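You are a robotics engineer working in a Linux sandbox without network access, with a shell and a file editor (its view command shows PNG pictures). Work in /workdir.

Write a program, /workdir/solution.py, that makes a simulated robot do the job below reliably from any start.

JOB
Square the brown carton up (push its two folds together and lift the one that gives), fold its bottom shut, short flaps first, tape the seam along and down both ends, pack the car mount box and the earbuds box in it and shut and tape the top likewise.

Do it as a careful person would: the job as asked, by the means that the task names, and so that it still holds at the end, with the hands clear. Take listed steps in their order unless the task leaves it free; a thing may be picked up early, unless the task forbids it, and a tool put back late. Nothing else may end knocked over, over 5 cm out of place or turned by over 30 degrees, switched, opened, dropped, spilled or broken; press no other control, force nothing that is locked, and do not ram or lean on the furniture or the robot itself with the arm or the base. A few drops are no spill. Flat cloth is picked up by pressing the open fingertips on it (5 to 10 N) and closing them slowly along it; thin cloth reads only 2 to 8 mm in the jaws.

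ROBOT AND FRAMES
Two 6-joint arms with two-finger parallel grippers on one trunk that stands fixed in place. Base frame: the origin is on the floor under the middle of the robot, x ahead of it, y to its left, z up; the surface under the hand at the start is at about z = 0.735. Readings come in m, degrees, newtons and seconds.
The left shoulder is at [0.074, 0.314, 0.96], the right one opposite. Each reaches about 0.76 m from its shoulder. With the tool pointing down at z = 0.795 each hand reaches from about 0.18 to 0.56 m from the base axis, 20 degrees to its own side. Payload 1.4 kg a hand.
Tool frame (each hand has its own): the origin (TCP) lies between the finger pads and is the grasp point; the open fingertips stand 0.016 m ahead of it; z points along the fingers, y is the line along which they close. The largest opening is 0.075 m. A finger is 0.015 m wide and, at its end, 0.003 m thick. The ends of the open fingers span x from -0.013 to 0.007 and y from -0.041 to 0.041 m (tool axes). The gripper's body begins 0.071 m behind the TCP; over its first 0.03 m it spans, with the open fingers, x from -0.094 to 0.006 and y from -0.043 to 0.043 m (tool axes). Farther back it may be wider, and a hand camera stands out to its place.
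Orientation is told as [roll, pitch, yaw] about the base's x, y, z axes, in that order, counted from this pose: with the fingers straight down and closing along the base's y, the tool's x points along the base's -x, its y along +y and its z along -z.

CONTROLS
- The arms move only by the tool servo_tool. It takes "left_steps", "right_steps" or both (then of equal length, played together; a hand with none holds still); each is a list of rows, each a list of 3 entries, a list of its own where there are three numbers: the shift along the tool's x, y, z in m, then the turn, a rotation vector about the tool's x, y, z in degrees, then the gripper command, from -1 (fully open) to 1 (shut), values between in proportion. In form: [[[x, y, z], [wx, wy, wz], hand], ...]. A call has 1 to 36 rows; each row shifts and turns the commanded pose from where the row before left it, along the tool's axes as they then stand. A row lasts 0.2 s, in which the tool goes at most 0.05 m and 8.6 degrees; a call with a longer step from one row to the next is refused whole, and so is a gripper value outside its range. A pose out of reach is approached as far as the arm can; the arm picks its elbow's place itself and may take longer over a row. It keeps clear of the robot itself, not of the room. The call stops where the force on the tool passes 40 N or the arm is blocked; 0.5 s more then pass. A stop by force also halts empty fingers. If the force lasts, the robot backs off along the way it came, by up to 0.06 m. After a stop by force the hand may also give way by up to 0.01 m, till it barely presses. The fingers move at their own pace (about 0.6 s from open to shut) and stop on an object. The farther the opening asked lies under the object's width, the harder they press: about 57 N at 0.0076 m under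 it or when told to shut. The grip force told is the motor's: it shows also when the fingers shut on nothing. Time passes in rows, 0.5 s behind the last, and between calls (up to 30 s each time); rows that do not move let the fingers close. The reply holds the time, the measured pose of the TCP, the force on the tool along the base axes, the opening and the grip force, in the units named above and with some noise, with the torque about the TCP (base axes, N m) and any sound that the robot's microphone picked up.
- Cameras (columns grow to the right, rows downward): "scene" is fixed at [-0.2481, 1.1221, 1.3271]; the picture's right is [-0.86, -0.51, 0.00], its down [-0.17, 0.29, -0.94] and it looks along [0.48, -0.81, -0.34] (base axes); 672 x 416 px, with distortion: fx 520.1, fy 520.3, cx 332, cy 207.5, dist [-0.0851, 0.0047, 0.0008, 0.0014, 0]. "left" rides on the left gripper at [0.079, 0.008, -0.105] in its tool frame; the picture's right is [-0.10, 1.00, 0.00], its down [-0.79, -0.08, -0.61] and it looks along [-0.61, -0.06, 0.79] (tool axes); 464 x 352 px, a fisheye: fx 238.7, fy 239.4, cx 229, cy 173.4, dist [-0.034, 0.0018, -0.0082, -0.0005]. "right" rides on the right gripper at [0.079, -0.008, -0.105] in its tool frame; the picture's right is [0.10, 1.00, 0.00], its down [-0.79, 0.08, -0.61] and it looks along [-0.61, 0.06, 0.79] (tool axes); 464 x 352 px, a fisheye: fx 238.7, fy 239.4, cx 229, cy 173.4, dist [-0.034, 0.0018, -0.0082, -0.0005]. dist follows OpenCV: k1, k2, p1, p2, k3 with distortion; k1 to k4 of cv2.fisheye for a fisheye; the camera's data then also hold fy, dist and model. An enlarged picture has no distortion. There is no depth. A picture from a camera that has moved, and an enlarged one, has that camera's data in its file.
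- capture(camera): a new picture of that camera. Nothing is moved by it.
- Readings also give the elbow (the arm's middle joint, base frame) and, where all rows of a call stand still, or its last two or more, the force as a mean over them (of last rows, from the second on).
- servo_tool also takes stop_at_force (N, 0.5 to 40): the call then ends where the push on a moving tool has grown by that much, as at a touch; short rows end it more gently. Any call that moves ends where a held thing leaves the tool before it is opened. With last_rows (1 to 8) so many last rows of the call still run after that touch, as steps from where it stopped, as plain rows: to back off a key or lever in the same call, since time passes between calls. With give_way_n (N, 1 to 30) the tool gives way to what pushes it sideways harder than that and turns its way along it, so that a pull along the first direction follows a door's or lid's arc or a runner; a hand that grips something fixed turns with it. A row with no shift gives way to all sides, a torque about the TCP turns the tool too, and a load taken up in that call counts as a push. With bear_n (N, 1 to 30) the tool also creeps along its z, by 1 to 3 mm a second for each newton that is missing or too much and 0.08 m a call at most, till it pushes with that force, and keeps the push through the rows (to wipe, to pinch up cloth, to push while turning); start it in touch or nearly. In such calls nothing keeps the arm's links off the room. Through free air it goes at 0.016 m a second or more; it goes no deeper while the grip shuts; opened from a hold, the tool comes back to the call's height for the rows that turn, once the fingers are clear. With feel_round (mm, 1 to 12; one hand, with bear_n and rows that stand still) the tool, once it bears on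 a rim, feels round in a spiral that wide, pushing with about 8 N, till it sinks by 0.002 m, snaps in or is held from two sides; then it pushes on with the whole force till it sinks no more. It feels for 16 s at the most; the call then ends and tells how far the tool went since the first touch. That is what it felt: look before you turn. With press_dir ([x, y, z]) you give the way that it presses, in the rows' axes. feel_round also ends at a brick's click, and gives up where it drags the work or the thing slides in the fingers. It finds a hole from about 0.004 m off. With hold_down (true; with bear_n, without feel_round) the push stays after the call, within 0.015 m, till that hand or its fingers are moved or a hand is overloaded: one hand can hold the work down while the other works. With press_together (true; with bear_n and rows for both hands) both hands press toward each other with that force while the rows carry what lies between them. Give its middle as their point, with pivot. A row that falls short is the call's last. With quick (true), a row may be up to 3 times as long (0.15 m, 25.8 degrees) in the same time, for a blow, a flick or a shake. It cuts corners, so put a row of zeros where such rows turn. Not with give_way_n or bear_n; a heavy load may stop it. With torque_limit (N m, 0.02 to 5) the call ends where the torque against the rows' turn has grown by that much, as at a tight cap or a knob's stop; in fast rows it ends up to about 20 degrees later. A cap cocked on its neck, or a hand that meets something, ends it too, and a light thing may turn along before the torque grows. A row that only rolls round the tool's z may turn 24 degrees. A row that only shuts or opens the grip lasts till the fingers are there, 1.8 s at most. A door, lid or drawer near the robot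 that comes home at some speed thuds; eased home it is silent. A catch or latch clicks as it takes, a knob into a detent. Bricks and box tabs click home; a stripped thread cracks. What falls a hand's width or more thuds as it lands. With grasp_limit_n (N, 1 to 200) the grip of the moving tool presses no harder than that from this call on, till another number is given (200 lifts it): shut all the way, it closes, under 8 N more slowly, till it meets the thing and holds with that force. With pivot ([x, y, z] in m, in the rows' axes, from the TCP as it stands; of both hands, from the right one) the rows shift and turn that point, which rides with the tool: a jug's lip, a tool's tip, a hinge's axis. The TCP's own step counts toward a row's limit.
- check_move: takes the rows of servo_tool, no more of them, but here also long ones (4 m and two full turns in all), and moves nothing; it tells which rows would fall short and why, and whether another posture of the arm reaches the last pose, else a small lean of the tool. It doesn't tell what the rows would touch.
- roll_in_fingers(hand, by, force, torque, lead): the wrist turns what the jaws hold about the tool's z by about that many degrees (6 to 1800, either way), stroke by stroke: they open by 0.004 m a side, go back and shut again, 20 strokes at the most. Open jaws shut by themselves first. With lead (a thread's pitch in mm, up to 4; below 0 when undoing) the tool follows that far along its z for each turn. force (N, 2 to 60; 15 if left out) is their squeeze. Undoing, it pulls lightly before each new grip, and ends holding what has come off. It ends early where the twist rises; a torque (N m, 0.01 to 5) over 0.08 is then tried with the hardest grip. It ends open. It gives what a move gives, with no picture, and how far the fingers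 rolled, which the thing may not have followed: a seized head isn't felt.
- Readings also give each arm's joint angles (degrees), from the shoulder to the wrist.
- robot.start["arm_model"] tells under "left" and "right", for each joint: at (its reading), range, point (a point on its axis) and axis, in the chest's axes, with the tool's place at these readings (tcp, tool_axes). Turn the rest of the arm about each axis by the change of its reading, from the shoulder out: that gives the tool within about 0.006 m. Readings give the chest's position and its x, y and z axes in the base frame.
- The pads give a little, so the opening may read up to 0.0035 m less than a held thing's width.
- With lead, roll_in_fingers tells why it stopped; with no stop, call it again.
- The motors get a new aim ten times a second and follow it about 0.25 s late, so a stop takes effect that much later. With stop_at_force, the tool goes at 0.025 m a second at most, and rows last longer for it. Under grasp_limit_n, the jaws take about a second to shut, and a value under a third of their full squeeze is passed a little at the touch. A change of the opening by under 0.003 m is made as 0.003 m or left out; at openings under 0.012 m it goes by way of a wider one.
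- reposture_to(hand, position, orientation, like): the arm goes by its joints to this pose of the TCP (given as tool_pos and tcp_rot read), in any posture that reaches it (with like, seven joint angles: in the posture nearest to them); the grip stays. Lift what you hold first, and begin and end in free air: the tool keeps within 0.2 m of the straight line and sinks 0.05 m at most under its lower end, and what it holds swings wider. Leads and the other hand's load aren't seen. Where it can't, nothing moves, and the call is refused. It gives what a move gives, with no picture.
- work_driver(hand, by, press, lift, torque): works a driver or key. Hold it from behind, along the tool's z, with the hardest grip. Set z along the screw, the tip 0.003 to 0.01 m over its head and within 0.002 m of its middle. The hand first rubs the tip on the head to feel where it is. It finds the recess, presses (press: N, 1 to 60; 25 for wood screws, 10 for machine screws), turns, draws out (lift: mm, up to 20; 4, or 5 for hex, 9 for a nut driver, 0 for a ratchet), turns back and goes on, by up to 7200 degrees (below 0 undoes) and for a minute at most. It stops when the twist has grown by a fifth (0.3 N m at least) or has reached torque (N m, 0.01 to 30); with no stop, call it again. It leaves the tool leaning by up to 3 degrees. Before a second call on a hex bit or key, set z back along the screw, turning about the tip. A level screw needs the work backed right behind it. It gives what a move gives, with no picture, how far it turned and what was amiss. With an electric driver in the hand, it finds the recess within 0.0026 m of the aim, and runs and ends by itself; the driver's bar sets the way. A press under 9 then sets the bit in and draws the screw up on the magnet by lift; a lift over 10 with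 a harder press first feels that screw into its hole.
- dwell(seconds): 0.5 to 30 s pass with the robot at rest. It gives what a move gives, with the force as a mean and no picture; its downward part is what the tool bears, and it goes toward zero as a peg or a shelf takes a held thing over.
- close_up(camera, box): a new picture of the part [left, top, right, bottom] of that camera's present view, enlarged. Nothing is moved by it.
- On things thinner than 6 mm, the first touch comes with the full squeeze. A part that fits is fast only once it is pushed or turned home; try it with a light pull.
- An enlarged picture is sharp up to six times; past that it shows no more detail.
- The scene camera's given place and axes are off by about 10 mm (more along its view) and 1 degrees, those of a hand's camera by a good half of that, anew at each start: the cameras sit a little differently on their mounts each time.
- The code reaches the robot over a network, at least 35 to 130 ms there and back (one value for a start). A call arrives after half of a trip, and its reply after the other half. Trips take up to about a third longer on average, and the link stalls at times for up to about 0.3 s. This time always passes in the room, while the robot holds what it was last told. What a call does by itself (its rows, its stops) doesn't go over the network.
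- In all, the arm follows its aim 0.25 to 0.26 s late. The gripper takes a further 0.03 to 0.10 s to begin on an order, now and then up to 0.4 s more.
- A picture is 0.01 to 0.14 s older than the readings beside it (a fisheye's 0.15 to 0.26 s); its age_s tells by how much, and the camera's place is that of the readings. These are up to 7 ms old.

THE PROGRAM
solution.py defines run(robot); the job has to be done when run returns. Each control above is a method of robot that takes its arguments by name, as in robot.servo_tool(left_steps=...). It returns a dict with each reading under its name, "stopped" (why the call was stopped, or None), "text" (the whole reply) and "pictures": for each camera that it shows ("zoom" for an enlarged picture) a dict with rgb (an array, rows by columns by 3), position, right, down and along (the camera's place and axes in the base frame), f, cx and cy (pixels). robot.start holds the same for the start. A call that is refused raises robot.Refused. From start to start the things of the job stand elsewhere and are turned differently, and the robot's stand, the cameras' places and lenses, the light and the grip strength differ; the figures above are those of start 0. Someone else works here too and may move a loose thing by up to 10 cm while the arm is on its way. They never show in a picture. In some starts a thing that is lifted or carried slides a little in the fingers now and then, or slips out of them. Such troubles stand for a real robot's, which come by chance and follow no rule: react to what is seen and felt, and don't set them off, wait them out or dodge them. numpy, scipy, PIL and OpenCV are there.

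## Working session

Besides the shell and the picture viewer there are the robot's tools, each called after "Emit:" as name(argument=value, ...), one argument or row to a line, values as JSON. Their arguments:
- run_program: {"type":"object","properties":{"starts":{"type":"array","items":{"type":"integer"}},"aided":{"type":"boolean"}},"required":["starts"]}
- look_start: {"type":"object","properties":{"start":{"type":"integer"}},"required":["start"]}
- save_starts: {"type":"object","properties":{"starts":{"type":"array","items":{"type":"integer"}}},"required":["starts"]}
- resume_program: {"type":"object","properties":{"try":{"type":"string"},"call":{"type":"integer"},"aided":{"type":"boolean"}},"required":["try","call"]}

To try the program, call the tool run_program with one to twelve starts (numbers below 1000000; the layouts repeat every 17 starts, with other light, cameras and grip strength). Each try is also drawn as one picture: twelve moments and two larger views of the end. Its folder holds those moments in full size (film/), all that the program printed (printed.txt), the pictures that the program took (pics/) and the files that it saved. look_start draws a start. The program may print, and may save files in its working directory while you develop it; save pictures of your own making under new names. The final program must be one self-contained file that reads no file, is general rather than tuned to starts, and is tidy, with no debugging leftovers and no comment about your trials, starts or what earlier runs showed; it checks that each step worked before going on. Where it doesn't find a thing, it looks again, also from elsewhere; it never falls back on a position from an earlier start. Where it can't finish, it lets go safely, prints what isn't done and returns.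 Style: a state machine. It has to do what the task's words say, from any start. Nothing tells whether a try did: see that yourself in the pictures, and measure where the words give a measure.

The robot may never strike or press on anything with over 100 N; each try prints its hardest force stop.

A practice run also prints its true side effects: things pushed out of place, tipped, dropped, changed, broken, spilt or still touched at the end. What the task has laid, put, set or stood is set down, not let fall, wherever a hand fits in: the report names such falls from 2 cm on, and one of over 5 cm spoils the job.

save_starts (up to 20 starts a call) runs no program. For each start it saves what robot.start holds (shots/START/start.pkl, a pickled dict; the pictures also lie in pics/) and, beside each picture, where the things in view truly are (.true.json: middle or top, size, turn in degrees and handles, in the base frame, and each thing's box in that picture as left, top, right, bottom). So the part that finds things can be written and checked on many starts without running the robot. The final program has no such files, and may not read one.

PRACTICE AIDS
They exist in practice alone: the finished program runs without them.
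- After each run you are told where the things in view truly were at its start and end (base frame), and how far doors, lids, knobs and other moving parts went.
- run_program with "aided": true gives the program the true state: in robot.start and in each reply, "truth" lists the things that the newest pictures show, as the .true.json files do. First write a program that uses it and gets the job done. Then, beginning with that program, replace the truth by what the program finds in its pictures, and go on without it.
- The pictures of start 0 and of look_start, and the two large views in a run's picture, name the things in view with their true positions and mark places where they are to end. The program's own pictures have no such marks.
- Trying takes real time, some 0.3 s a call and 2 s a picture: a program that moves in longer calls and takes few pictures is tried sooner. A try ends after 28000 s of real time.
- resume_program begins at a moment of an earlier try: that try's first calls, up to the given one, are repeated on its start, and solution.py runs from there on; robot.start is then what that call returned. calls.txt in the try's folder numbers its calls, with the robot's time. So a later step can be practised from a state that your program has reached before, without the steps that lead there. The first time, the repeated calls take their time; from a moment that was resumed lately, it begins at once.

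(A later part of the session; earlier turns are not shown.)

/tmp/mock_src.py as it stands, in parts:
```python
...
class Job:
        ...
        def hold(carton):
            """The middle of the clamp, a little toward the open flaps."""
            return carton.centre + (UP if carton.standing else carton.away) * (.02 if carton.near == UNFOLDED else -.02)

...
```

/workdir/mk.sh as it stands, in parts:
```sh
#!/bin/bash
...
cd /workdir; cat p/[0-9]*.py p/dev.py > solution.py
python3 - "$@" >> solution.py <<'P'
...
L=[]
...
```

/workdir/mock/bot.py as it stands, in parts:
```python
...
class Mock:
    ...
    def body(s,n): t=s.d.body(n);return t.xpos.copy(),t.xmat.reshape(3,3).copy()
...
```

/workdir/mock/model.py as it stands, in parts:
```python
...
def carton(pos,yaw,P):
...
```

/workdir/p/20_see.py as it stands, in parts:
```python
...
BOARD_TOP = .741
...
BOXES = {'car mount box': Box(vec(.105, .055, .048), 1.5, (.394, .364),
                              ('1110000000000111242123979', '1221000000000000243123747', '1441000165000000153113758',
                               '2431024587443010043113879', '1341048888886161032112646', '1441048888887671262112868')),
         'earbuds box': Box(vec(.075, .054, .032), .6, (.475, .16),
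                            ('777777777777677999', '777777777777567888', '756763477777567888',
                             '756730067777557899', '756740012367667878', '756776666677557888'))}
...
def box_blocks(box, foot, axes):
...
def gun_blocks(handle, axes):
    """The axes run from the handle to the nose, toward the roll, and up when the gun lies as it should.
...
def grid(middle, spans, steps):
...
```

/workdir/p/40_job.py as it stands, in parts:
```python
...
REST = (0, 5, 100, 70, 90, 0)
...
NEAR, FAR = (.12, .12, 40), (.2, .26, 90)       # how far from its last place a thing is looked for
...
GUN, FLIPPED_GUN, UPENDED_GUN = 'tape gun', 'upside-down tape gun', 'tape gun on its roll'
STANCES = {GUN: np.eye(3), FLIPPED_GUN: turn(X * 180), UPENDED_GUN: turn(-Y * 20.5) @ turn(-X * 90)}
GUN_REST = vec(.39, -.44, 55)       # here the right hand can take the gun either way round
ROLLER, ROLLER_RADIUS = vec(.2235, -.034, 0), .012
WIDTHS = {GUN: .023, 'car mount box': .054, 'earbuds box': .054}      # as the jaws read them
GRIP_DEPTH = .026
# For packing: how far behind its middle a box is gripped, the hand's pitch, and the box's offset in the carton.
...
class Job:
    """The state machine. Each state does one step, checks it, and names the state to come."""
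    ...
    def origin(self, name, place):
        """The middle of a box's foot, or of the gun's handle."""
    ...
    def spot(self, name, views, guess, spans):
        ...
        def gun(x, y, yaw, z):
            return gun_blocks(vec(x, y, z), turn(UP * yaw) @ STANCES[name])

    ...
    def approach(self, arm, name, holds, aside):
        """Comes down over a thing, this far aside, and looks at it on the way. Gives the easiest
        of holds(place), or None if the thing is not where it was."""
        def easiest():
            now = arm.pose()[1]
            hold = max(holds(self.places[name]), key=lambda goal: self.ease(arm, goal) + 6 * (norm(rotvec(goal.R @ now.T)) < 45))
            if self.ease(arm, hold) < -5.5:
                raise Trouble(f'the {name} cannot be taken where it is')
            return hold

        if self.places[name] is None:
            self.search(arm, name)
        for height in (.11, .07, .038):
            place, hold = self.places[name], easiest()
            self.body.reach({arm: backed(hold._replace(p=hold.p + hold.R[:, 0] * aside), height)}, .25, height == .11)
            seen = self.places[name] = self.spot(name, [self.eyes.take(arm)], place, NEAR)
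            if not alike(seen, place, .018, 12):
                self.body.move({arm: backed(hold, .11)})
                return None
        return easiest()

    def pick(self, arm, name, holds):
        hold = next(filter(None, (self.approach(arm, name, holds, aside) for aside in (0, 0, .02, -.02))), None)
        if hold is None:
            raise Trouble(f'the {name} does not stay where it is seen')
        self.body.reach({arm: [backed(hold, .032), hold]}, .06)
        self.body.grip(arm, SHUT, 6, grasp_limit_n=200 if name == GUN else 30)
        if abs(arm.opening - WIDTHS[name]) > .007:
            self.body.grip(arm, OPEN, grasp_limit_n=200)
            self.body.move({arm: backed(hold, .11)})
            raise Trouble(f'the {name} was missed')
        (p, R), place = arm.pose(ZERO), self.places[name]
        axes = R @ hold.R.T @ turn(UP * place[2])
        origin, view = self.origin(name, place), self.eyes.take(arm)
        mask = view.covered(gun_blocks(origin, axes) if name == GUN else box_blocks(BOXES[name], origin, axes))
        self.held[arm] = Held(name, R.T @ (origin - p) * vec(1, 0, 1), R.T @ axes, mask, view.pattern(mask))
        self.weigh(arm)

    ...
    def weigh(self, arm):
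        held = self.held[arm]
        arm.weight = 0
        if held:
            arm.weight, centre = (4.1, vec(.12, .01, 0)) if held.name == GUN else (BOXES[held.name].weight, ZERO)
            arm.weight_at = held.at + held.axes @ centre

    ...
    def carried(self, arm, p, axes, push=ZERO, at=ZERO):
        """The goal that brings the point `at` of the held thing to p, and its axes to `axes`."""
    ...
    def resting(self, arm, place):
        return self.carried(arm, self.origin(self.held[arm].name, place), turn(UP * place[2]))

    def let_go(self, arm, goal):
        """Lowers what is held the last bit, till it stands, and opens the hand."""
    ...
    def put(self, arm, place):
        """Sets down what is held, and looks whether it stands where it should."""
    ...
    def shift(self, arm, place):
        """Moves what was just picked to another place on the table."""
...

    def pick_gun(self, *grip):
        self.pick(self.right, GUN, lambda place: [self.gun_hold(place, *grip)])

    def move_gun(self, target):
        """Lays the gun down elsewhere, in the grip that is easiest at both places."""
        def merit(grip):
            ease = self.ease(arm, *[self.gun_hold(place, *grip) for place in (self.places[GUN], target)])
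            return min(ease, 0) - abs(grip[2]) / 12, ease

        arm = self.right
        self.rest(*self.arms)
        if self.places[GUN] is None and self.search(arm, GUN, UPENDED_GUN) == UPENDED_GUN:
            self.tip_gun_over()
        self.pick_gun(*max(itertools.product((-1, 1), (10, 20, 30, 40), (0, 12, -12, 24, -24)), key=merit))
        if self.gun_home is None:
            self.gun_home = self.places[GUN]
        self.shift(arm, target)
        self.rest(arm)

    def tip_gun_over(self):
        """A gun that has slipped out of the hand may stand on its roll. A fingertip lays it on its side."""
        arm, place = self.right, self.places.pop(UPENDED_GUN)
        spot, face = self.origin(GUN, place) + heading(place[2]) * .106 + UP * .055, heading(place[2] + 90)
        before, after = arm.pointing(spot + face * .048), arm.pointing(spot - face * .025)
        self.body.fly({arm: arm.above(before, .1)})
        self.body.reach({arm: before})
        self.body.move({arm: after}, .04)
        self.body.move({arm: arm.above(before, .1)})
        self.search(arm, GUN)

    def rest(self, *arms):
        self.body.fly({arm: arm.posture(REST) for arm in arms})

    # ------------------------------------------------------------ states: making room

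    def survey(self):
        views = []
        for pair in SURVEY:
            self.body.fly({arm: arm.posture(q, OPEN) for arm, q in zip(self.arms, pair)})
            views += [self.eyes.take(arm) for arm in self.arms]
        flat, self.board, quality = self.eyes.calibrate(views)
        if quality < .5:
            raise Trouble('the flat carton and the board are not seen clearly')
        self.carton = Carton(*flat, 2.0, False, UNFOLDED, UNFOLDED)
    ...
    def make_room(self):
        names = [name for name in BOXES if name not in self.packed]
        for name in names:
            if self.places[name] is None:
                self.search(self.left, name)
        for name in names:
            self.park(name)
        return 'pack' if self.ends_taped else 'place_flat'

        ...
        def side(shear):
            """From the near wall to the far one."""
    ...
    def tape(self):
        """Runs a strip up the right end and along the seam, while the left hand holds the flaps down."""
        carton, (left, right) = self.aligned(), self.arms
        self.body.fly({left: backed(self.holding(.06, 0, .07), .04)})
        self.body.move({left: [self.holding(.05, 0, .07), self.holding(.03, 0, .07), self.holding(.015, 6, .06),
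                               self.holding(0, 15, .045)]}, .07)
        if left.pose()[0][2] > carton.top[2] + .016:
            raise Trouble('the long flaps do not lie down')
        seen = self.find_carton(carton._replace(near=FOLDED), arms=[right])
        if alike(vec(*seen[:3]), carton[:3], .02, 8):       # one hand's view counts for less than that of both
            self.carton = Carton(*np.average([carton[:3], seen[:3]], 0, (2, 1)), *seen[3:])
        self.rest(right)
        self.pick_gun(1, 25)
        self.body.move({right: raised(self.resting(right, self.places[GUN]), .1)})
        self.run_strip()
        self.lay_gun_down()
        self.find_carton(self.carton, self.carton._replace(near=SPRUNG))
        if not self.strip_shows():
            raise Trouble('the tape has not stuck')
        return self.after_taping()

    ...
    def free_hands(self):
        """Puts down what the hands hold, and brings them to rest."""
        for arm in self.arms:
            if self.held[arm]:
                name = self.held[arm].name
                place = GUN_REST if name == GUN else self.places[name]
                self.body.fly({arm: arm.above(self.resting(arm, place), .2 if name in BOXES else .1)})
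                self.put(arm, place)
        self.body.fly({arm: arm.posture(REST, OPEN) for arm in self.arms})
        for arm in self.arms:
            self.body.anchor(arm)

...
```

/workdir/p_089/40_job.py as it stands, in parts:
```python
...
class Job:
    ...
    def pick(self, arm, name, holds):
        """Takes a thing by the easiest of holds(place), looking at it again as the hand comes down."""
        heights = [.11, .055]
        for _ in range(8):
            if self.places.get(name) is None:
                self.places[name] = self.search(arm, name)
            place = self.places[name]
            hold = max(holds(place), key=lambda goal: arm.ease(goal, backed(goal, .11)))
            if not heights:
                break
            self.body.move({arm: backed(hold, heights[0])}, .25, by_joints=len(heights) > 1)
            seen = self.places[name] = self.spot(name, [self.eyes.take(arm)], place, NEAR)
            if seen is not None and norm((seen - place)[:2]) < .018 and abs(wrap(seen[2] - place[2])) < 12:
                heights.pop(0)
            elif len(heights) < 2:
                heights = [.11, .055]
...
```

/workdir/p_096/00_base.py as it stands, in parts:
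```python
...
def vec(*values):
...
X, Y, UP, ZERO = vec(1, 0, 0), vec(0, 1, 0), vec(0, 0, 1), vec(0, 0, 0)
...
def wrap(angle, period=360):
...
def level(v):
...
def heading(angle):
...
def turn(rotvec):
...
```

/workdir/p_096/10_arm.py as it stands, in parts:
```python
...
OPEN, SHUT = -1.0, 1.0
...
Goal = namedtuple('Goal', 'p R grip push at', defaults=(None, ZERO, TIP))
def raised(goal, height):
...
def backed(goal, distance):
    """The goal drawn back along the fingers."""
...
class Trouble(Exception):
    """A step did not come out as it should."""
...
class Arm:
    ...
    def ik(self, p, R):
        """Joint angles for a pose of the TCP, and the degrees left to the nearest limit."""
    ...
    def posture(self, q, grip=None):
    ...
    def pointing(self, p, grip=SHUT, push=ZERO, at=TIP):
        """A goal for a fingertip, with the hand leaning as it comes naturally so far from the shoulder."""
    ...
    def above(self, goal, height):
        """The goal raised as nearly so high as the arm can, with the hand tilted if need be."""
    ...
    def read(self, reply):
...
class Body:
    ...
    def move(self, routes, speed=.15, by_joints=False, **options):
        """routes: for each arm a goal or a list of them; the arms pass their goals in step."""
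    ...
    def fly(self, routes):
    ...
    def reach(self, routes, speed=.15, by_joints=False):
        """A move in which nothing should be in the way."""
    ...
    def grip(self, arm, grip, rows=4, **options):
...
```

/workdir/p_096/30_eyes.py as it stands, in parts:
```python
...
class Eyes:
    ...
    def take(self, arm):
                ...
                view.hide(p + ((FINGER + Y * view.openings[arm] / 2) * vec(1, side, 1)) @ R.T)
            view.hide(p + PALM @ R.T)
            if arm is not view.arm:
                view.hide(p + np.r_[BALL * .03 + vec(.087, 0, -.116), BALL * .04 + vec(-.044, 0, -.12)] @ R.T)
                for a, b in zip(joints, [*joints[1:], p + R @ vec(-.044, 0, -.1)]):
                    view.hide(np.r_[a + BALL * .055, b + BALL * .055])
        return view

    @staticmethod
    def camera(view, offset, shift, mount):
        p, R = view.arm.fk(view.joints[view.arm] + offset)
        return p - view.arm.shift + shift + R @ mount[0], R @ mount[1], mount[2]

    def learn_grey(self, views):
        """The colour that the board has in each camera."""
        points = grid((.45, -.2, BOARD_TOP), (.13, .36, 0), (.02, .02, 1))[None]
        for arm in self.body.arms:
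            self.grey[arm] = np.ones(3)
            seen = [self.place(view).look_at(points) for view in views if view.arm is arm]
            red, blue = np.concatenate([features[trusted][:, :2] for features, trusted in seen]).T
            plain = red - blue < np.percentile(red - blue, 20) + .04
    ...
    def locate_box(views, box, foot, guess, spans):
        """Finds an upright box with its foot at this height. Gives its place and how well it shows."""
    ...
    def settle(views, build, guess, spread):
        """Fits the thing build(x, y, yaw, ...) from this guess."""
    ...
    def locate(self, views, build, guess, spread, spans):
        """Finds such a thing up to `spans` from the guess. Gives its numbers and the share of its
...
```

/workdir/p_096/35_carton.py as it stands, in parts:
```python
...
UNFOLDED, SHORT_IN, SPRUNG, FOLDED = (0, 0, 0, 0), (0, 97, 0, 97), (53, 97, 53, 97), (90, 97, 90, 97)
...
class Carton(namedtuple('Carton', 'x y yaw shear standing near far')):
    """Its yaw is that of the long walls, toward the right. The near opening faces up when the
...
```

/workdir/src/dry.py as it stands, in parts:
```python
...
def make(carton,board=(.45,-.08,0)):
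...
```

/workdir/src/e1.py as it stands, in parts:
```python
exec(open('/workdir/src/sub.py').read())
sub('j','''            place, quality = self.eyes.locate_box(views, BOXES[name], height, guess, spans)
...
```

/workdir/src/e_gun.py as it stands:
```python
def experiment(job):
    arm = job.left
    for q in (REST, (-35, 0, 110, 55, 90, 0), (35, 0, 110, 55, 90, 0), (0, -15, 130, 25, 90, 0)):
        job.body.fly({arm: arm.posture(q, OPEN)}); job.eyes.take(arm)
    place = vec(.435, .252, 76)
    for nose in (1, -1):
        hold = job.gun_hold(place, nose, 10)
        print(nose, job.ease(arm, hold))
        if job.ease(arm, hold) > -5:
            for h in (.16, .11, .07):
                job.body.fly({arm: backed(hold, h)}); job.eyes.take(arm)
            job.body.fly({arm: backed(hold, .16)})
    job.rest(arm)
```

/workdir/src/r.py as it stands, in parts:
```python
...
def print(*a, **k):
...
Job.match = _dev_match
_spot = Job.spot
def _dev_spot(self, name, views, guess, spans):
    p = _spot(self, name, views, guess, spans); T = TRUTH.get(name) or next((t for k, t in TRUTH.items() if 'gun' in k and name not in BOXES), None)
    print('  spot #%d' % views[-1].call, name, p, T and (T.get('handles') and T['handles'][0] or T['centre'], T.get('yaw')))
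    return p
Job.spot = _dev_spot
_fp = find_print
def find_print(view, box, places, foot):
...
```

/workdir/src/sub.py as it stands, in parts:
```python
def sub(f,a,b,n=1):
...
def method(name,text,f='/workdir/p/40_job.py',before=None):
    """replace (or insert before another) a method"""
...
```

```bash
cd /workdir && cp -r p p_098 && cat > /tmp/ed.py <<'EOF'
exec(open('/workdir/src/sub.py').read())
method('spot', '''
    def sight(self, name, views, guess, spans):
        """How far beyond doubt a box or the gun shows in these views, and its place. Looked for
        near its last place, it has most likely stayed there."""
        def gun(x, y, yaw, z):
            return gun_blocks(vec(x, y, z), turn(UP * yaw) @ STANCES[name])

        height = self.origin(name, guess)[2]
        if name in BOXES:
            place, quality = self.eyes.locate_box(views, BOXES[name], height, guess, spans)
            stayed, match = find_print(views[0], BOXES[name], grid(guess, (.012, .012, 12), (.004, .004, 6)), height)
        else:
            place, quality = self.eyes.locate(views, gun, (*guess, height), [.008], spans)
            _, match, stayed = self.eyes.settle(views, gun, (*guess, height), [.008])
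        sureness = quality - (.48 if name in BOXES else .6)
        if spans is NEAR and match > max(.4, quality - .2):
            sureness, place = match - .4, stayed
        return sureness, vec(*place[:2], wrap(place[2]))

    def spot(self, name, views, guess, spans):
        """The thing's place, or None."""
        sureness, place = self.sight(name, views, guess, spans)
        return place if sureness > 0 else None
''')
method('search', '''
    def search(self, *names):
        """Looks over the table for a box, or for the gun in any of its stances. Names what is found."""
        box = names[0] in BOXES
        for arm in [self.left] if box else [self.right, self.left]:
            views = []
            for q in (REST, (-35, 0, 110, 55, 90, 0), (35, 0, 110, 55, 90, 0), (0, -15, 130, 25, 90, 0)):
                self.body.fly({arm: arm.posture(q, OPEN)})
                views = views * box + [self.eyes.take(arm)]
                sights = {name: self.sight(name, views, (.42, .3 * arm.side, 0), (.26, .4, 175)) for name in names}
                name = max(names, key=lambda name: sights[name][0])
                sureness, self.places[name] = sights[name]
                if sureness > 0:
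                    return name
                self.places[name] = None
            self.rest(arm)
        raise Trouble(f'the {names[0]} is not found')
''')
sub('j','self.search(arm, name)\n        for height','self.search(name)\n        for height')
sub('j','self.search(self.left, name)','self.search(name)')
sub('j','grasp_limit_n=200 if name == GUN else 30','grasp_limit_n=30 if name in BOXES else 200')
sub('j','axes = R @ hold.R.T @ turn(UP * place[2])','axes = R @ hold.R.T @ self.axes(name, place)')
sub('j','gun_blocks(origin, axes) if name == GUN else box_blocks(BOXES[name], origin, axes)','box_blocks(BOXES[name], origin, axes) if name in BOXES else gun_blocks(origin, axes)')
sub('j','(4.1, vec(.12, .01, 0)) if held.name == GUN else (BOXES[held.name].weight, ZERO)','(BOXES[held.name].weight, ZERO) if held.name in BOXES else (4.1, vec(.12, .01, 0))')
sub('j','''        return self.carried(arm, self.origin(self.held[arm].name, place), turn(UP * place[2]))''','''        name = self.held[arm].name
        return self.carried(arm, self.origin(name, place), self.axes(name, place))''')
sub('j','''    def sight(self''','''    @staticmethod
    def axes(name, place):
        return turn(UP * place[2]) @ STANCES.get(name, np.eye(3))

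    def sight(self''')
sub('j','turn(UP * yaw) @ STANCES[name])','self.axes(name, (x, y, yaw)))')
sub('j',"WIDTHS = {GUN: .023,","HANDOVER = vec(.28, -.2, -55)       # here both hands reach it\nWIDTHS = {GUN: .023, FLIPPED_GUN: .023,")
sub('j',"ROLLER, ROLLER_RADIUS = vec(.2235, -.034, 0), .012\nHANDOVER = vec(.28, -.2, -55)       # here both hands reach it\n","HANDOVER = vec(.28, -.2, -55)       # and here both hands reach it\nROLLER, ROLLER_RADIUS = vec(.2235, -.034, 0), .012\n")
method('gun_hold', '''
    def gun_hold(self, name, place, nose, lean, tilt=0):
        """A grip of the handle with the gun's nose toward the tool's x (1) or away from it (-1).
        The hand leans along the handle and tilts across it."""
        axes = turn(UP * place[2])
        return Goal(self.origin(name, place) + axes[:, 0] * (.03 if name == GUN else .015),
                    axes @ turn(X * tilt) @ np.diag([nose, -nose, -1]) @ turn(Y * lean * nose), OPEN, at=ZERO)
''')
method('pick_gun', '''
    def pick_gun(self, arm, name, *grip):
        self.pick(arm, name, lambda place: [self.gun_hold(name, place, *grip)])

    def grip_for(self, arm, name, target):
        """The grip that is easiest in taking the gun from its place to another."""
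        def merit(grip):
            ease = min(self.ease(arm, *[self.gun_hold(name, end, *grip) for end in (place, target)]),
                       arm.ease(self.gun_hold(name, midway, *grip)) + 10)
            return min(ease, 0) - abs(grip[2]) / 12, ease

        place = self.places[name]
        midway = vec(*(place + target)[:2] / 2, place[2] + wrap(target[2] - place[2]) / 2)
        return max(itertools.product((-1, 1), (10, 20, 30, 40), (0, 12, -12, 24, -24)), key=merit)
''')
method('move_gun', '''
    def move_gun(self, target):
        arm = self.right
        self.rest(*self.arms)
        if self.places[GUN] is None:
            self.find_gun()
        self.pick_gun(arm, GUN, *self.grip_for(arm, GUN, target))
        if self.gun_home is None:
            self.gun_home = self.places[GUN]
        self.shift(arm, target)
        self.rest(arm)

    def find_gun(self):
        """A gun that has slipped out of the hand may lie anywhere and anyhow. It is brought to the
        right hand's side, the right way up."""
        for _ in range(5):
            name = self.search(*STANCES)
            arm = self.left if self.places[name][1] > 0 else self.right
            if name == UPENDED_GUN:
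                self.tip_gun_over(arm)
            elif arm is self.left:
                self.pass_gun(name)
            elif name == FLIPPED_GUN:
                self.upend_gun()
            else:
                return
            self.rest(arm)
        raise Trouble('the tape gun does not come to lie the right way up')

    def pass_gun(self, name):
        """The left hand carries the gun over the carton."""
        arm = self.left
        self.pick_gun(arm, name, *self.grip_for(arm, name, HANDOVER))
        route = self.places[name], (.33, .22, 20), (.3, -.05, -30), HANDOVER
        self.body.move({arm: [raised(self.resting(arm, route[0]), .02)] + [arm.above(self.resting(arm, place), .23) for place in route]})
        self.put(arm, HANDOVER)

    def upend_gun(self):
        """Stands the upside-down gun on its roll, with the hand level."""
        arm = self.right
        self.pick_gun(arm, FLIPPED_GUN, 1, 20)
        standing = self.carried(arm, vec(.55, -.37, BOARD_TOP + .097), turn(UP * -112) @ turn(Y * 10) @ turn(-X * 90))
        self.body.move({arm: raised(self.resting(arm, self.places[FLIPPED_GUN]), .1)})
        self.body.fly({arm: raised(standing, .06)})
        self.let_go(arm, standing)
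        clear = backed(standing, .06)._replace(grip=OPEN)
        self.body.move({arm: [clear, raised(clear, .12)]}, .05)
''')
method('tip_gun_over', '''
    def tip_gun_over(self, arm):
        """A fingertip lays the gun that stands on its roll on its side."""
        place = self.places[UPENDED_GUN]
        spot, face = self.origin(GUN, place) + heading(place[2]) * .106 + UP * .055, heading(place[2] + 90)
        before, after = arm.pointing(spot + face * .048), arm.pointing(spot - face * .025)
        self.body.fly({arm: arm.above(before, .1)})
        self.body.reach({arm: before})
        self.body.move({arm: after}, .04)
        self.body.move({arm: arm.above(before, .1)})
''')
sub('j','self.pick_gun(1, 25)','self.pick_gun(right, GUN, 1, 25)')
sub('j','''                place = GUN_REST if name == GUN else self.places[name]
''','''                place = self.places[name]
''')
sub('../src/r.py','''_spot = Job.spot
def _dev_spot(self, name, views, guess, spans):
    p = _spot(''','''_spot = Job.sight
def _dev_spot(self, name, views, guess, spans):
    p = _spot(''')
sub('../src/r.py',"name, p, T and","name, '%.2f' % p[0], p[1], T and")
sub('../src/r.py',"Job.spot = _dev_spot","Job.sight = _dev_spot")
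EOF
python3 /tmp/ed.py && cat src/dry.py && cat src/e_gun.py && cat p/dev.py | head -60
```

```text
"""kinematic dry run: margins of every planned point"""
import glob,pickle,types,sys,os
for f in sorted(glob.glob('/workdir/p/[0-9]*.py')): exec(open(f).read())
np.set_printoptions(precision=3,suppress=True,linewidth=220)
ST=pickle.load(open('/workdir/shots/0/start.pkl','rb'))
LOG=[];angles=lambda R:Rotation.from_matrix(R @ TOOL_DOWN).as_euler('xyz', degrees=True)
_j=Arm.joints
def where():
    f=sys._getframe(2)
    while f and (f.f_code.co_name in('move','fly','leg','duration','<listcomp>','<genexpr>','<dictcomp>','joints','play','insist','reach','grip','max') ): f=f.f_back
    return '%s:%d'%(f.f_code.co_name,f.f_lineno)
def joints(s,g):
    LOG.append((s.ease(g),s.name[0],where(),g.p.round(3),angles(g.R).round(),_j(s,g).round()));return _j(s,g)
Arm.joints=joints
def play(s,plans,**o):
    for a,pl in plans.items():
        a.q,a.lead,a.grip=pl[-1];a.read_joints=a.q.copy();a.opening=(1-a.grip)/2*.075
        if o.get('grasp_limit_n') and a.grip==SHUT: a.opening=s.width
    s.time+=len(pl)*.2+.7;s.sounds+='rip'
Body.play=play;Body.wait=lambda s,t:setattr(s,'time',s.time+t)
def make(carton,board=(.45,-.08,0)):
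    job=Job(types.SimpleNamespace(start=ST));job.board=vec(*board);job.bench=vec(.435,-.01,0);job.carton=carton;job.right.wall=board[1]-.6
    job.eyes.take=lambda a:types.SimpleNamespace(covered=lambda b:0,pattern=lambda m:0)
    job.match=lambda st,sp:(1,st[0]);job.holds=lambda n:True;job.check_hold=lambda a:None;job.taped=lambda *a:True
    def spot(name,v,g,s): job.body.width=.023 if name==GUN else .054;return np.array(g)
    job.spot=spot;job.places={GUN:GUN_REST.copy(),'car mount box':vec(.4,.3,10),'earbuds box':vec(.3,.42,30)};job.gun_home=vec(.36,-.55,10)
    for a in job.arms: a.q=vec(*REST);a.read_joints=a.q.copy()
    return job
def worst(job,state):
    del LOG[:]
    try: getattr(job,state)()
    except Trouble as t: print('T',t,end=' ')
    return min([l for l in LOG if 'find_c' not in l[2]],key=lambda l:l[0])
def table(state,near,far=UNFOLDED,standing=True,xs=(.37,.40,.43,.46),ys=(-.08,-.04,0,.04,.08),yaw=-90):
    print(state,'ys',ys)
    for x in xs:
        W=[worst(make(Carton(x,y,yaw,90,standing,near,far)),state) for y in ys]
        print(' x %.3f'%x,' '.join('%4.0f %s %-22s'%w[:3] for w in W))
def experiment(job):
    arm = job.left
    for q in (REST, (-35, 0, 110, 55, 90, 0), (35, 0, 110, 55, 90, 0), (0, -15, 130, 25, 90, 0)):
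        job.body.fly({arm: arm.posture(q, OPEN)}); job.eyes.take(arm)
    place = vec(.435, .252, 76)
    for nose in (1, -1):
        hold = job.gun_hold(place, nose, 10)
        print(nose, job.ease(arm, hold))
        if job.ease(arm, hold) > -5:
            for h in (.16, .11, .07):
                job.body.fly({arm: backed(hold, h)}); job.eyes.take(arm)
            job.body.fly({arm: backed(hold, .16)})
    job.rest(arm)


# ---------------------------------------------------------------- DEV ONLY
import pickle, base64, time as _time
np.set_printoptions(precision=3, suppress=True, linewidth=220)
TRUTH = {}
def to_rpy(R): return Rotation.from_matrix(R @ TOOL_DOWN).as_euler('xyz', degrees=True)
_note = Body.note
def _dev_note(self, reply):
    _note(self, reply); self.last = reply
    if 'truth' in reply:
        self.fresh = {t['name'].replace('brown carton ', ''): t for t in reply['truth'] or []}; TRUTH.update(self.fresh)
    if reply.get('heard'): print('HEARD', self.time, reply['heard'])
    if reply.get('stopped'): print('STOPPED', self.time, reply['stopped'])
    odd = [l for l in reply['text'].split('\n') if l and not l.startswith(('left_', 'right_', 'time_s', 'chest', 'heard', 'left joints allow', 'right joints allow', 'truth', 'stops so far', 'stopped'))]
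    if odd and 'pictures' not in reply or odd and not reply['pictures']: print('TEXT', self.time, odd)
    return reply
Body.note = _dev_note
_joints = Arm.joints
_warned = set()
def _dev_joints(self, goal):
    q, m = self.ik(goal.p - goal.R @ goal.at, goal.R)
    key = (self.name, *np.round(goal.p / .04))
    if m < 2 and key not in _warned: _warned.add(key); print('!! reach', self.name, goal.p, to_rpy(goal.R).round(), q.round(), round(m, 1))
    return _joints(self, goal)
Arm.joints = _dev_joints
def _plain(v):
    if isinstance(v, Arm): return ('@arm', v.name)
    if isinstance(v, (Carton, Held)): return ('@' + type(v).__name__, [_plain(x) for x in v])
    if isinstance(v, dict): return ('@dict', [(_plain(k), _plain(x)) for k, x in v.items()])
    if type(v) in (list, tuple): return type(v)(_plain(x) for x in v)
    return v
def _rich(v, job):
    if type(v) is tuple and len(v) == 2 and isinstance(v[0], str) and v[0][:1] == '@':
        if v[0] == '@arm': return getattr(job, v[1])
        if v[0] == '@dict': return {_rich(k, job): _rich(x, job) for k, x in v[1]}
        if v[0] == '@Held' and len(v[1]) < 5: return None
        return globals()[v[0][1:]](*[_rich(x, job) for x in v[1]])
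    if type(v) in (list, tuple): return type(v)(_rich(x, job) for x in v)
    return v
def _parts(job): return dict(job=job, eyes=job.eyes, left=job.left, right=job.right)
def dump_job(job):
    skip = ('body', 'eyes', 'left', 'right', 'arms', 'views')
    return {n: _plain({k: v for k, v in o.__dict__.items() if k not in skip and not callable(v)}) for n, o in _parts(job).items()}
def load_job(job, D):
    for n, o in _parts(job).items(): o.__dict__.update(_rich(D[n], job))
def cap(b, c='scene'): return b.note(b.robot.capture(camera=c))['pictures'][c]
def pin_project(cam, P):
    P = np.atleast_2d(P) - cam['position']
    x, y, z = P @ cam['right'], P @ cam['down'], P @ cam['along']
    d = cam.get('dist'); fy = cam.get('fy', cam['f'])
    if d is None: a, b = x/z, y/z
    elif cam['model'] == 'fisheye':
        r = np.hypot(x, y) + 1e-12; t = np.arctan2(r, z); t2 = t*t
        k = t*(1+t2*(d[0]+t2*(d[1]+t2*(d[2]+t2*d[3]))))/r; a, b = x*k, y*k
    else:
        x, y = x/z, y/z; r2 = x*x+y*y; k = 1+r2*(d[0]+r2*(d[1]+r2*d[4]))
        a = x*k+2*d[2]*x*y+d[3]*(r2+2*x*x); b = y*k+d[2]*(r2+2*y*y)+2*d[3]*x*y
    return np.stack([cam['cx']+cam['f']*a, cam['cy']+fy*b], -1)
def zoom_at(b, cam, P, half=60):
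```

```bash
cd /workdir && sed -i 's/job.spot=spot;/job.spot=spot;job.search=lambda *n:n[0];/' src/dry.py && HALT=0 ./mk.sh none 096_start34:323 096_start12:372 096_start20:299 && cat show.sh st.sh brief.sh tr.sh
```

```text
#!/bin/bash
# show.sh RUNDIR [regex of trace states]
grep -v "  spot\|HEARD.*rip" runs/$1/log.txt | cut -c1-230
[ -n "$2" ] && grep -E " ($2):" runs/$1/trace.txt | sed 's/ rpy \[[^]]*\]//; s/\.\]/]/g; s/\. / /g; s/  */ /g' | cut -c1-150
true
#!/bin/bash
# st.sh RUN : compact step log
grep -v "spot\|HEARD" runs/$1*/log.txt | sed -E 's/\(0, 0, 0, 0\)//; s/([[ -])0\./\1./g; s/\.([] ])/\1/g; s/  */ /g; s/\[ /[/g; s/ \]/]/g; s/ step //; s/TRUE //; s/ \{\}//; s/[0-9.]*s \[/T [/' | cut -c1-${2:-170}
#!/bin/bash
# brief.sh RUN : states and troubles of each start
for d in runs/$1_start*; do echo "## ${d#runs/}: $(grep -E '^== |^TROUBLE|^Not done|^STOPPED' $d/log.txt | sed -E 's/^== ([a-z_]*) t=[0-9]* call ([0-9]*)/\1:\2/; s/^TROUBLE t=[0-9]* call ([0-9]*) (.*)/[!\1 \2]/; s/fold_short_flaps/fs/; s/fold_long_flaps/fl/; s/ease_creases/ease/; s/place_flat/pf/;s/survey:0//;s/make_room:[0-9]*//; s/^Not done.*/GAVE UP/' | cut -c1-70 | tr '\n' ' ')"; done
#!/bin/bash
# tr.sh RUN FROM TO : trace lines and log lines between calls
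awk -v a=$2 -v b=$3 '{n=substr($1,2)+0} n>=a&&n<=b' runs/$1/trace.txt | sed 's/ rpy \[[^]]*\]//; s/\.\]/]/g; s/\. / /g; s/  */ /g; s/ t=[0-9]*//; s/\[ /[/g; s/ \]/]/g; s/0\././g' | cut -c1-130
awk -v a=$2 -v b=$3 '/see #/{n=substr($2,2)+0; if(n>=a&&n<=b)print}' runs/$1/log.txt | sed 's/ top \[[^]]*\]//; s/(0, 0, 0, 0)//; s/[0-9.]*s TRUE/T/' | cut -c1-140096_start34:323 return_gun 776.3
096_start12:372 pack 664.4
096_start20:299 tape 474.4
```

Emit:
resume_program(
  try="runs/096_start34",
  call=323,
  aided=true,
)

```text
start 34: the program ran to its end; ended at 1314 s after 126 calls; force stops 0; side effects: none; picture: runs/099_start34/film.png
truly, at the start (base frame, m): brown carton middle [0.435, -0.01, 0.743], turned -90.0 degrees; car mount box middle [0.335, 0.272, 0.765], turned -138.0 degrees; brown carton inside top [0.39, -0.01, 0.819], turned -90.0 degrees; earbuds box middle [0.555, 0.281, 0.757], turned 176.0 degrees; red tape gun middle [0.479, -0.436, 0.77], turned 10.0 degrees; brown carton right bottom flap middle [0.35, -0.196, 0.745], turned to -0.0 degrees (shut 90.0, open 0.0); brown carton back bottom flap middle [0.346, -0.16, 0.752], turned to 0.0 degrees (shut 90.0, open 0.0); short pink lead middle [0.519, 0.688, 0.737]; brown carton back wall middle [0.435, -0.16, 0.752], turned to 178.0 degrees (shut 90.0, open 0.0); short blue lead middle [0.519, 0.773, 0.737]; narrow pink plug middle [0.602, 0.669, 0.739], turned -90.0 degrees; brown carton back top flap middle [0.524, -0.16, 0.752], turned to 0.0 degrees (shut 90.0, open 0.0); wide pink plug middle [0.601, 0.709, 0.739], turned -90.0 degrees; short white lead middle [0.519, 0.858, 0.737]; packing board middle [0.485, -0.085, 0.738], turned -90.0 degrees
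truly, at the end (base frame, m): brown carton middle [0.331, 0.018, 0.867], turned -85.0 degrees; car mount box middle [0.331, 0.276, 0.765], turned -90.0 degrees; brown carton inside top [0.408, 0.025, 0.912], turned -85.0 degrees; earbuds box middle [0.555, 0.281, 0.757], turned 176.0 degrees; brown carton left wall middle [0.398, 0.138, 0.867], turned to 90.8 degrees (shut 90.0, open 0.0); brown carton left bottom flap middle [0.402, 0.1, 0.908], turned to 99.2 degrees (shut 90.0, open 0.0); brown carton right wall middle [0.418, -0.085, 0.867], turned to 90.8 degrees (shut 90.0, open 0.0); red tape gun middle [0.468, 0.345, 0.768], turned 76.0 degrees; brown carton left top flap middle [0.398, 0.137, 0.783], turned to 1.0 degrees (shut 90.0, open 0.0); brown carton right bottom flap middle [0.414, -0.048, 0.908], turned to 99.9 degrees (shut 90.0, open 0.0); brown carton front bottom flap middle [0.369, 0.022, 0.918], turned to 90.8 degrees (shut 90.0, open 0.0); brown carton right top flap middle [0.418, -0.085, 0.783], turned to 0.1 degrees (shut 90.0, open 0.0); brown carton back bottom flap middle [0.446, 0.031, 0.918], turned to 90.7 degrees (shut 90.0, open 0.0); brown carton back wall middle [0.484, 0.035, 0.867], turned to 89.2 degrees (shut 90.0, open 0.0); brown carton front top flap middle [0.332, 0.018, 0.779], turned to 0.7 degrees (shut 90.0, open 0.0); packing board middle [0.485, -0.085, 0.738], turned -90.0 degrees
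truly, parts that move: brown carton right bottom flap turns from 90 (shut) to 0 (open) degrees: -0 at the start, -0 to 99.9 on the way, 99.9 at the end; brown carton back bottom flap turns from 90 (shut) to 0 (open) degrees: 0 at the start, 0 to 90.7 on the way, 90.7 at the end; brown carton back wall turns from 90 (shut) to 0 (open) degrees: 178 at the start, 89.2 to 178 on the way, 89.2 at the end; brown carton back top flap turns from 90 (shut) to 0 (open) degrees: 0 at the start, 0 to 1 on the way, 1 at the end; brown carton left wall turns from 90 (shut) to 0 (open) degrees: 90.8 at the start, 90.8 to 90.8 on the way, 90.8 at the end; brown carton left bottom flap turns from 90 (shut) to 0 (open) degrees: 99.2 at the start, 99.2 to 99.2 on the way, 99.2 at the end; brown carton right wall turns from 90 (shut) to 0 (open) degrees: 90.8 at the start, 90.8 to 90.8 on the way, 90.8 at the end; brown carton left top flap turns from 90 (shut) to 0 (open) degrees: 1 at the start, 1 to 1 on the way, 1 at the end
```

```bash
cd /workdir; cut -c1-200 runs/099_start34/log.txt | head -80
```

```text
== return_gun t=776 call 323
  spot #326 tape gun -0.60 [ 0.42 -0.3   0.  ] ([0.429, 0.259, 0.762], 76.0)
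  spot #326 upside-down tape gun -0.60 [ 0.42 -0.3   0.  ] ([0.429, 0.259, 0.762], 76.0)
  spot #326 tape gun on its roll -0.60 [ 0.42 -0.3   0.  ] ([0.429, 0.259, 0.762], 76.0)
  spot #328 tape gun -0.60 [ 0.42 -0.3   0.  ] ([0.429, 0.259, 0.762], 76.0)
  spot #328 upside-down tape gun -0.60 [ 0.42 -0.3   0.  ] ([0.429, 0.259, 0.762], 76.0)
  spot #328 tape gun on its roll -0.60 [ 0.42 -0.3   0.  ] ([0.429, 0.259, 0.762], 76.0)
  spot #330 tape gun -0.60 [ 0.42 -0.3   0.  ] ([0.429, 0.259, 0.762], 76.0)
  spot #330 upside-down tape gun -0.60 [ 0.42 -0.3   0.  ] ([0.429, 0.259, 0.762], 76.0)
  spot #330 tape gun on its roll -0.60 [ 0.42 -0.3   0.  ] ([0.429, 0.259, 0.762], 76.0)
  spot #332 tape gun -0.60 [ 0.42 -0.3   0.  ] ([0.429, 0.259, 0.762], 76.0)
  spot #332 upside-down tape gun -0.60 [ 0.42 -0.3   0.  ] ([0.429, 0.259, 0.762], 76.0)
  spot #332 tape gun on its roll -0.60 [ 0.42 -0.3   0.  ] ([0.429, 0.259, 0.762], 76.0)
  spot #335 tape gun -0.60 [0.42 0.3  0.  ] ([0.429, 0.259, 0.762], 76.0)
  spot #335 upside-down tape gun 0.17 [ 0.437  0.261 72.932] ([0.429, 0.259, 0.762], 76.0)
  spot #335 tape gun on its roll -0.60 [0.42 0.3  0.  ] ([0.429, 0.259, 0.762], 76.0)
  spot #337 upside-down tape gun 0.26 [ 0.434  0.257 73.491] ([0.429, 0.259, 0.762], 76.0)
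TROUBLE t=854 call 337 the upside-down tape gun cannot be taken where it is
return_gun: the upside-down tape gun cannot be taken where it is
== return_gun t=867 call 344
  spot #347 tape gun -0.60 [ 0.42 -0.3   0.  ] ([0.429, 0.259, 0.762], 76.0)
  spot #347 upside-down tape gun -0.60 [ 0.42 -0.3   0.  ] ([0.429, 0.259, 0.762], 76.0)
  spot #347 tape gun on its roll -0.60 [ 0.42 -0.3   0.  ] ([0.429, 0.259, 0.762], 76.0)
  spot #349 tape gun -0.60 [ 0.42 -0.3   0.  ] ([0.429, 0.259, 0.762], 76.0)
  spot #349 upside-down tape gun -0.60 [ 0.42 -0.3   0.  ] ([0.429, 0.259, 0.762], 76.0)
  spot #349 tape gun on its roll -0.60 [ 0.42 -0.3   0.  ] ([0.429, 0.259, 0.762], 76.0)
  spot #351 tape gun -0.60 [ 0.42 -0.3   0.  ] ([0.429, 0.259, 0.762], 76.0)
  spot #351 upside-down tape gun -0.60 [ 0.42 -0.3   0.  ] ([0.429, 0.259, 0.762], 76.0)
  spot #351 tape gun on its roll -0.60 [ 0.42 -0.3   0.  ] ([0.429, 0.259, 0.762], 76.0)
  spot #353 tape gun -0.60 [ 0.42 -0.3   0.  ] ([0.429, 0.259, 0.762], 76.0)
  spot #353 upside-down tape gun -0.60 [ 0.42 -0.3   0.  ] ([0.429, 0.259, 0.762], 76.0)
  spot #353 tape gun on its roll -0.60 [ 0.42 -0.3   0.  ] ([0.429, 0.259, 0.762], 76.0)
  spot #356 tape gun -0.60 [0.42 0.3  0.  ] ([0.429, 0.259, 0.762], 76.0)
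  spot #356 upside-down tape gun 0.16 [ 0.435  0.261 73.296] ([0.429, 0.259, 0.762], 76.0)
  spot #356 tape gun on its roll -0.60 [0.42 0.3  0.  ] ([0.429, 0.259, 0.762], 76.0)
  spot #358 upside-down tape gun 0.24 [ 0.433  0.256 73.595] ([0.429, 0.259, 0.762], 76.0)
TROUBLE t=948 call 358 the upside-down tape gun cannot be taken where it is
return_gun: the upside-down tape gun cannot be taken where it is
== return_gun t=960 call 365
  spot #368 tape gun -0.60 [ 0.42 -0.3   0.  ] ([0.429, 0.259, 0.762], 76.0)
  spot #368 upside-down tape gun -0.60 [ 0.42 -0.3   0.  ] ([0.429, 0.259, 0.762], 76.0)
  spot #368 tape gun on its roll -0.60 [ 0.42 -0.3   0.  ] ([0.429, 0.259, 0.762], 76.0)
  spot #370 tape gun -0.60 [ 0.42 -0.3   0.  ] ([0.429, 0.259, 0.762], 76.0)
  spot #370 upside-down tape gun -0.60 [ 0.42 -0.3   0.  ] ([0.429, 0.259, 0.762], 76.0)
  spot #370 tape gun on its roll -0.60 [ 0.42 -0.3   0.  ] ([0.429, 0.259, 0.762], 76.0)
  spot #372 tape gun -0.60 [ 0.42 -0.3   0.  ] ([0.429, 0.259, 0.762], 76.0)
  spot #372 upside-down tape gun -0.60 [ 0.42 -0.3   0.  ] ([0.429, 0.259, 0.762], 76.0)
  spot #372 tape gun on its roll -0.60 [ 0.42 -0.3   0.  ] ([0.429, 0.259, 0.762], 76.0)
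  spot #374 tape gun -0.60 [ 0.42 -0.3   0.  ] ([0.429, 0.259, 0.762], 76.0)
  spot #374 upside-down tape gun -0.60 [ 0.42 -0.3   0.  ] ([0.429, 0.259, 0.762], 76.0)
  spot #374 tape gun on its roll -0.60 [ 0.42 -0.3   0.  ] ([0.429, 0.259, 0.762], 76.0)
  spot #377 tape gun -0.60 [0.42 0.3  0.  ] ([0.429, 0.259, 0.762], 76.0)
  spot #377 upside-down tape gun 0.16 [ 0.436  0.261 73.071] ([0.429, 0.259, 0.762], 76.0)
  spot #377 tape gun on its roll -0.60 [0.42 0.3  0.  ] ([0.429, 0.259, 0.762], 76.0)
  spot #379 upside-down tape gun 0.23 [ 0.434  0.256 73.615] ([0.429, 0.259, 0.762], 76.0)
TROUBLE t=1037 call 379 the upside-down tape gun cannot be taken where it is
return_gun: the upside-down tape gun cannot be taken where it is
== return_gun t=1050 call 386
  spot #389 tape gun -0.60 [ 0.42 -0.3   0.  ] ([0.429, 0.259, 0.762], 76.0)
  spot #389 upside-down tape gun -0.60 [ 0.42 -0.3   0.  ] ([0.429, 0.259, 0.762], 76.0)
  spot #389 tape gun on its roll -0.60 [ 0.42 -0.3   0.  ] ([0.429, 0.259, 0.762], 76.0)
  spot #391 tape gun -0.60 [ 0.42 -0.3   0.  ] ([0.429, 0.259, 0.762], 76.0)
  spot #391 upside-down tape gun -0.60 [ 0.42 -0.3   0.  ] ([0.429, 0.259, 0.762], 76.0)
  spot #391 tape gun on its roll -0.60 [ 0.42 -0.3   0.  ] ([0.429, 0.259, 0.762], 76.0)
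  spot #393 tape gun -0.60 [ 0.42 -0.3   0.  ] ([0.429, 0.259, 0.762], 76.0)
  spot #393 upside-down tape gun -0.60 [ 0.42 -0.3   0.  ] ([0.429, 0.259, 0.762], 76.0)
  spot #393 tape gun on its roll -0.60 [ 0.42 -0.3   0.  ] ([0.429, 0.259, 0.762], 76.0)
  spot #395 tape gun -0.60 [ 0.42 -0.3   0.  ] ([0.429, 0.259, 0.762], 76.0)
  spot #395 upside-down tape gun -0.60 [ 0.42 -0.3   0.  ] ([0.429, 0.259, 0.762], 76.0)
  spot #395 tape gun on its roll -0.60 [ 0.42 -0.3   0.  ] ([0.429, 0.259, 0.762], 76.0)
  spot #398 tape gun -0.60 [0.42 0.3  0.  ] ([0.429, 0.259, 0.762], 76.0)
  spot #398 upside-down tape gun 0.15 [ 0.436  0.261 73.385] ([0.429, 0.259, 0.762], 76.0)
  spot #398 tape gun on its roll -0.60 [0.42 0.3  0.  ] ([0.429, 0.259, 0.762], 76.0)
  spot #400 upside-down tape gun 0.23 [ 0.435  0.257 73.428] ([0.429, 0.259, 0.762], 76.0)
TROUBLE t=1130 call 400 the upside-down tape gun cannot be taken where it is
return_gun: the upside-down tape gun cannot be taken where it is
== return_gun t=1141 call 407
  spot #410 tape gun -0.60 [ 0.42 -0.3   0.  ] ([0.429, 0.259, 0.762], 76.0)
  spot #410 upside-down tape gun -0.60 [ 0.42 -0.3   0.  ] ([0.429, 0.259, 0.762], 76.0)
  spot #410 tape gun on its roll -0.60 [ 0.42 -0.3   0.  ] ([0.429, 0.259, 0.762], 76.0)
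```

```bash
cd /workdir && cat > /tmp/t.py <<'EOF'
exec(open('/workdir/src/dry.py').read())
job=make(Carton(.408,.025,-85,90,True,FOLDED,UNFOLDED),(.485,-.085,0))
a=job.left; n=FLIPPED_GUN; pl=vec(.434,.257,73.5)
for g in itertools.product((-1,1),(0,10,20,30,40),(0,12,-12,24,-24)):
    h=job.gun_hold(n,pl,*g); t=job.gun_hold(n,HANDOVER,*g)
    print(g,'%.0f %.0f | %.0f'%(job.ease(a,h),a.ease(h,backed(h,.11)),job.ease(a,t)), a.ik(h.p,h.R)[0].round(), a.ik(t.p,t.R)[0].round())
EOF
python3 /tmp/t.py
```

```text
(-1, 0, 0) 9 28 | -87 [ -2.  40. 101.  39.  90.  72.] [65. 85. 14. 81. 90. 10.]
(-1, 0, 12) 5 7 | -101 [-1. 49. 84. 58. 93. 73.] [ 68.  86.  14.  84. 102.  14.]
(-1, 0, -12) 14 47 | -78 [ -4.  33. 115.  21.  86.  70.] [62. 85. 14. 79. 78.  7.]
(-1, 0, 24) -26 -26 | -119 [ 1. 61. 65. 77. 96. 76.] [ 71.  87.  14.  87. 113.  18.]
(-1, 0, -24) 19 45 | -74 [ -6.  29. 128.   1.  81.  70.] [59. 86. 14. 78. 66.  4.]
(-1, 10, 0) 0 31 | -38 [  2.  37. 104.  36. 100.  75.] [66. 84. 14. 72. 92. 11.]
(-1, 10, 12) -3 10 | -51 [  3.  47.  88.  55. 102.  77.] [ 69.  85.  14.  75. 104.  12.]
(-1, 10, -12) 4 41 | -29 [  1.  30. 119.  17.  96.  75.] [62. 85. 14. 70. 80.  9.]
(-1, 10, 24) -25 -25 | -69 [  4.  59.  68.  74. 105.  79.] [ 72.  86.  14.  77. 116.  15.]
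(-1, 10, -24) 8 40 | -24 [ -1.  26. 132.  -4.  93.  74.] [59. 86. 14. 68. 67.  8.]
(-1, 20, 0) -6 32 | 14 [  7.  36. 107.  34. 110.  80.] [66. 72. 39. 49. 94. 11.]
(-1, 20, 12) -6 12 | -3 [  7.  46.  90.  53. 112.  81.] [ 70.  80.  23.  60. 106.  10.]
(-1, 20, -12) -4 33 | -1 [  6.  29. 121.  14. 107.  79.] [63. 68. 47. 43. 81. 11.]
(-1, 20, 24) -16 -16 | -21 [  8.  58.  71.  72. 113.  82.] [ 73.  86.  14.  67. 118.  11.]
(-1, 20, -24) -1 34 | -6 [  4.  25. 134.  -7. 105.  79.] [59. 68. 51. 38. 69. 13.]
(-1, 30, 0) -6 24 | 9 [ 11.  36. 108.  33. 120.  84.] [67. 59. 67. 25. 96. 10.]
(-1, 30, 12) -6 12 | 4 [ 12.  46.  92.  52. 121.  84.] [ 71.  62.  61.  30. 108.   8.]
(-1, 30, -12) -6 24 | -1 [ 11.  29. 122.  13. 119.  83.] [63. 58. 71. 20. 84. 13.]
(-1, 30, 24) -13 -13 | -4 [ 12.  57.  73.  71. 122.  85.] [ 74.  67.  54.  35. 120.   6.]
(-1, 30, -24) -6 23 | -6 [ 10.  25. 135.  -8. 117.  83.] [59. 58. 74. 15. 72. 16.]
(-1, 40, 0) -6 15 | -10 [ 15.  38. 108.  33. 130.  89.] [68. 53. 84.  4. 98. 10.]
(-1, 40, 12) -6 9 | -10 [ 16.  47.  93.  52. 130.  89.] [ 71.  55.  80.   8. 109.   5.]
(-1, 40, -12) -6 13 | -2 [ 15.  31. 122.  14. 130.  89.] [64. 52. 87. -0. 87. 14.]
(-1, 40, 24) -13 -13 | -10 [ 16.  57.  75.  71. 130.  89.] [ 75.  58.  75.  11. 121.   1.]
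(-1, 40, -24) -6 11 | -6 [ 15.  28. 134.  -7. 129.  89.] [60. 52. 89. -5. 75. 20.]
(1, 0, 0) 3 22 | -50 [ 11.  37. 107.  37.  90. -96.] [  67.   70.   42.   67.   90. -168.]
(1, 0, 12) 3 10 | -46 [ 11.  46.  90.  55.  91. -95.] [  71.   78.   28.   78.  102. -164.]
(1, 0, -12) 6 22 | -56 [ 10.  30. 121.  17.  89. -96.] [  63.   67.   49.   62.   78. -172.]
(1, 0, 24) -19 -19 | -49 [ 12.  58.  72.  74.  92. -94.] [  74.   86.   14.   88.  113. -159.]
(1, 0, -24) 9 21 | -61 [ 10.  26. 134.  -3.  87. -96.] [  59.   67.   52.   59.   66. -175.]
(1, 10, 0) -6 27 | -50 [ 15.  38. 108.  34. 100. -91.] [  68.   59.   68.   44.   92. -168.]
(1, 10, 12) -6 12 | -48 [ 15.  47.  92.  53. 100. -91.] [  71.   62.   62.   50.  104. -166.]
(1, 10, -12) -2 27 | -53 [ 15.  31. 121.  15. 100. -91.] [  64.   57.   72.   39.   80. -169.]
(1, 10, 24) -13 -13 | -45 [ 15.  58.  75.  71. 100. -91.] [  75.   68.   53.   57.  116. -163.]
(1, 10, -24) 2 27 | -58 [ 15.  28. 134.  -6.  99. -91.] [  60.   57.   75.   35.   67. -170.]
(1, 20, 0) -6 31 | -50 [ 19.  40. 107.  33. 110. -87.] [  68.   53.   85.   23.   94. -168.]
(1, 20, 12) -6 13 | -50 [ 19.  49.  93.  51. 109. -87.] [  72.   55.   80.   28.  107. -168.]
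(1, 20, -12) -6 31 | -51 [ 20.  35. 120.  14. 111. -87.] [  65.   52.   88.   19.   82. -167.]
(1, 20, 24) -10 -10 | -50 [ 19.  58.  77.  69. 109. -88.] [  75.   59.   75.   34.  118. -168.]
(1, 20, -24) -6 31 | -52 [ 20.  32. 132.  -6. 111. -87.] [  61.   52.   90.   14.   70. -165.]
(1, 30, 0) -6 31 | -50 [ 23.  44. 106.  33. 120. -83.] [  69.   50.   97.    4.   97. -168.]
(1, 30, 12) -6 13 | -53 [ 22.  51.  93.  51. 119. -83.] [  72.   52.   94.    8.  109. -171.]
(1, 30, -12) -6 36 | -48 [ 23.  39. 118.  15. 121. -82.] [  66.   49.  100.   -1.   85. -165.]
(1, 30, 24) -8 -8 | -55 [ 22.  60.  79.  68. 118. -84.] [  75.   55.   90.   12.  120. -173.]
(1, 30, -24) -6 36 | -47 [ 24.  37. 128.  -5. 123. -82.] [  63.   50.  102.   -6.   74. -161.]
(1, 40, 0) -6 27 | -51 [ 26.  49. 103.  35. 129. -78.] [  70.   51.  106.  -16.   99. -169.]
(1, 40, 12) -7 11 | -56 [ 25.  55.  92.  52. 128. -79.] [  72.   52.  103.  -12.  110. -174.]
(1, 40, -12) -7 41 | -46 [ 26.  45. 114.  18. 131. -77.] [  67.   51.  108.  -20.   89. -163.]
(1, 40, 24) -15 -8 | -61 [ 25.  63.  79.  68. 126. -80.] [  75.   54.  101.  -10.  121. -179.]
(1, 40, -24) -15 41 | -42 [ 27.  42. 123.  -1. 134. -77.] [  64.   51.  109.  -25.   78. -157.]
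```

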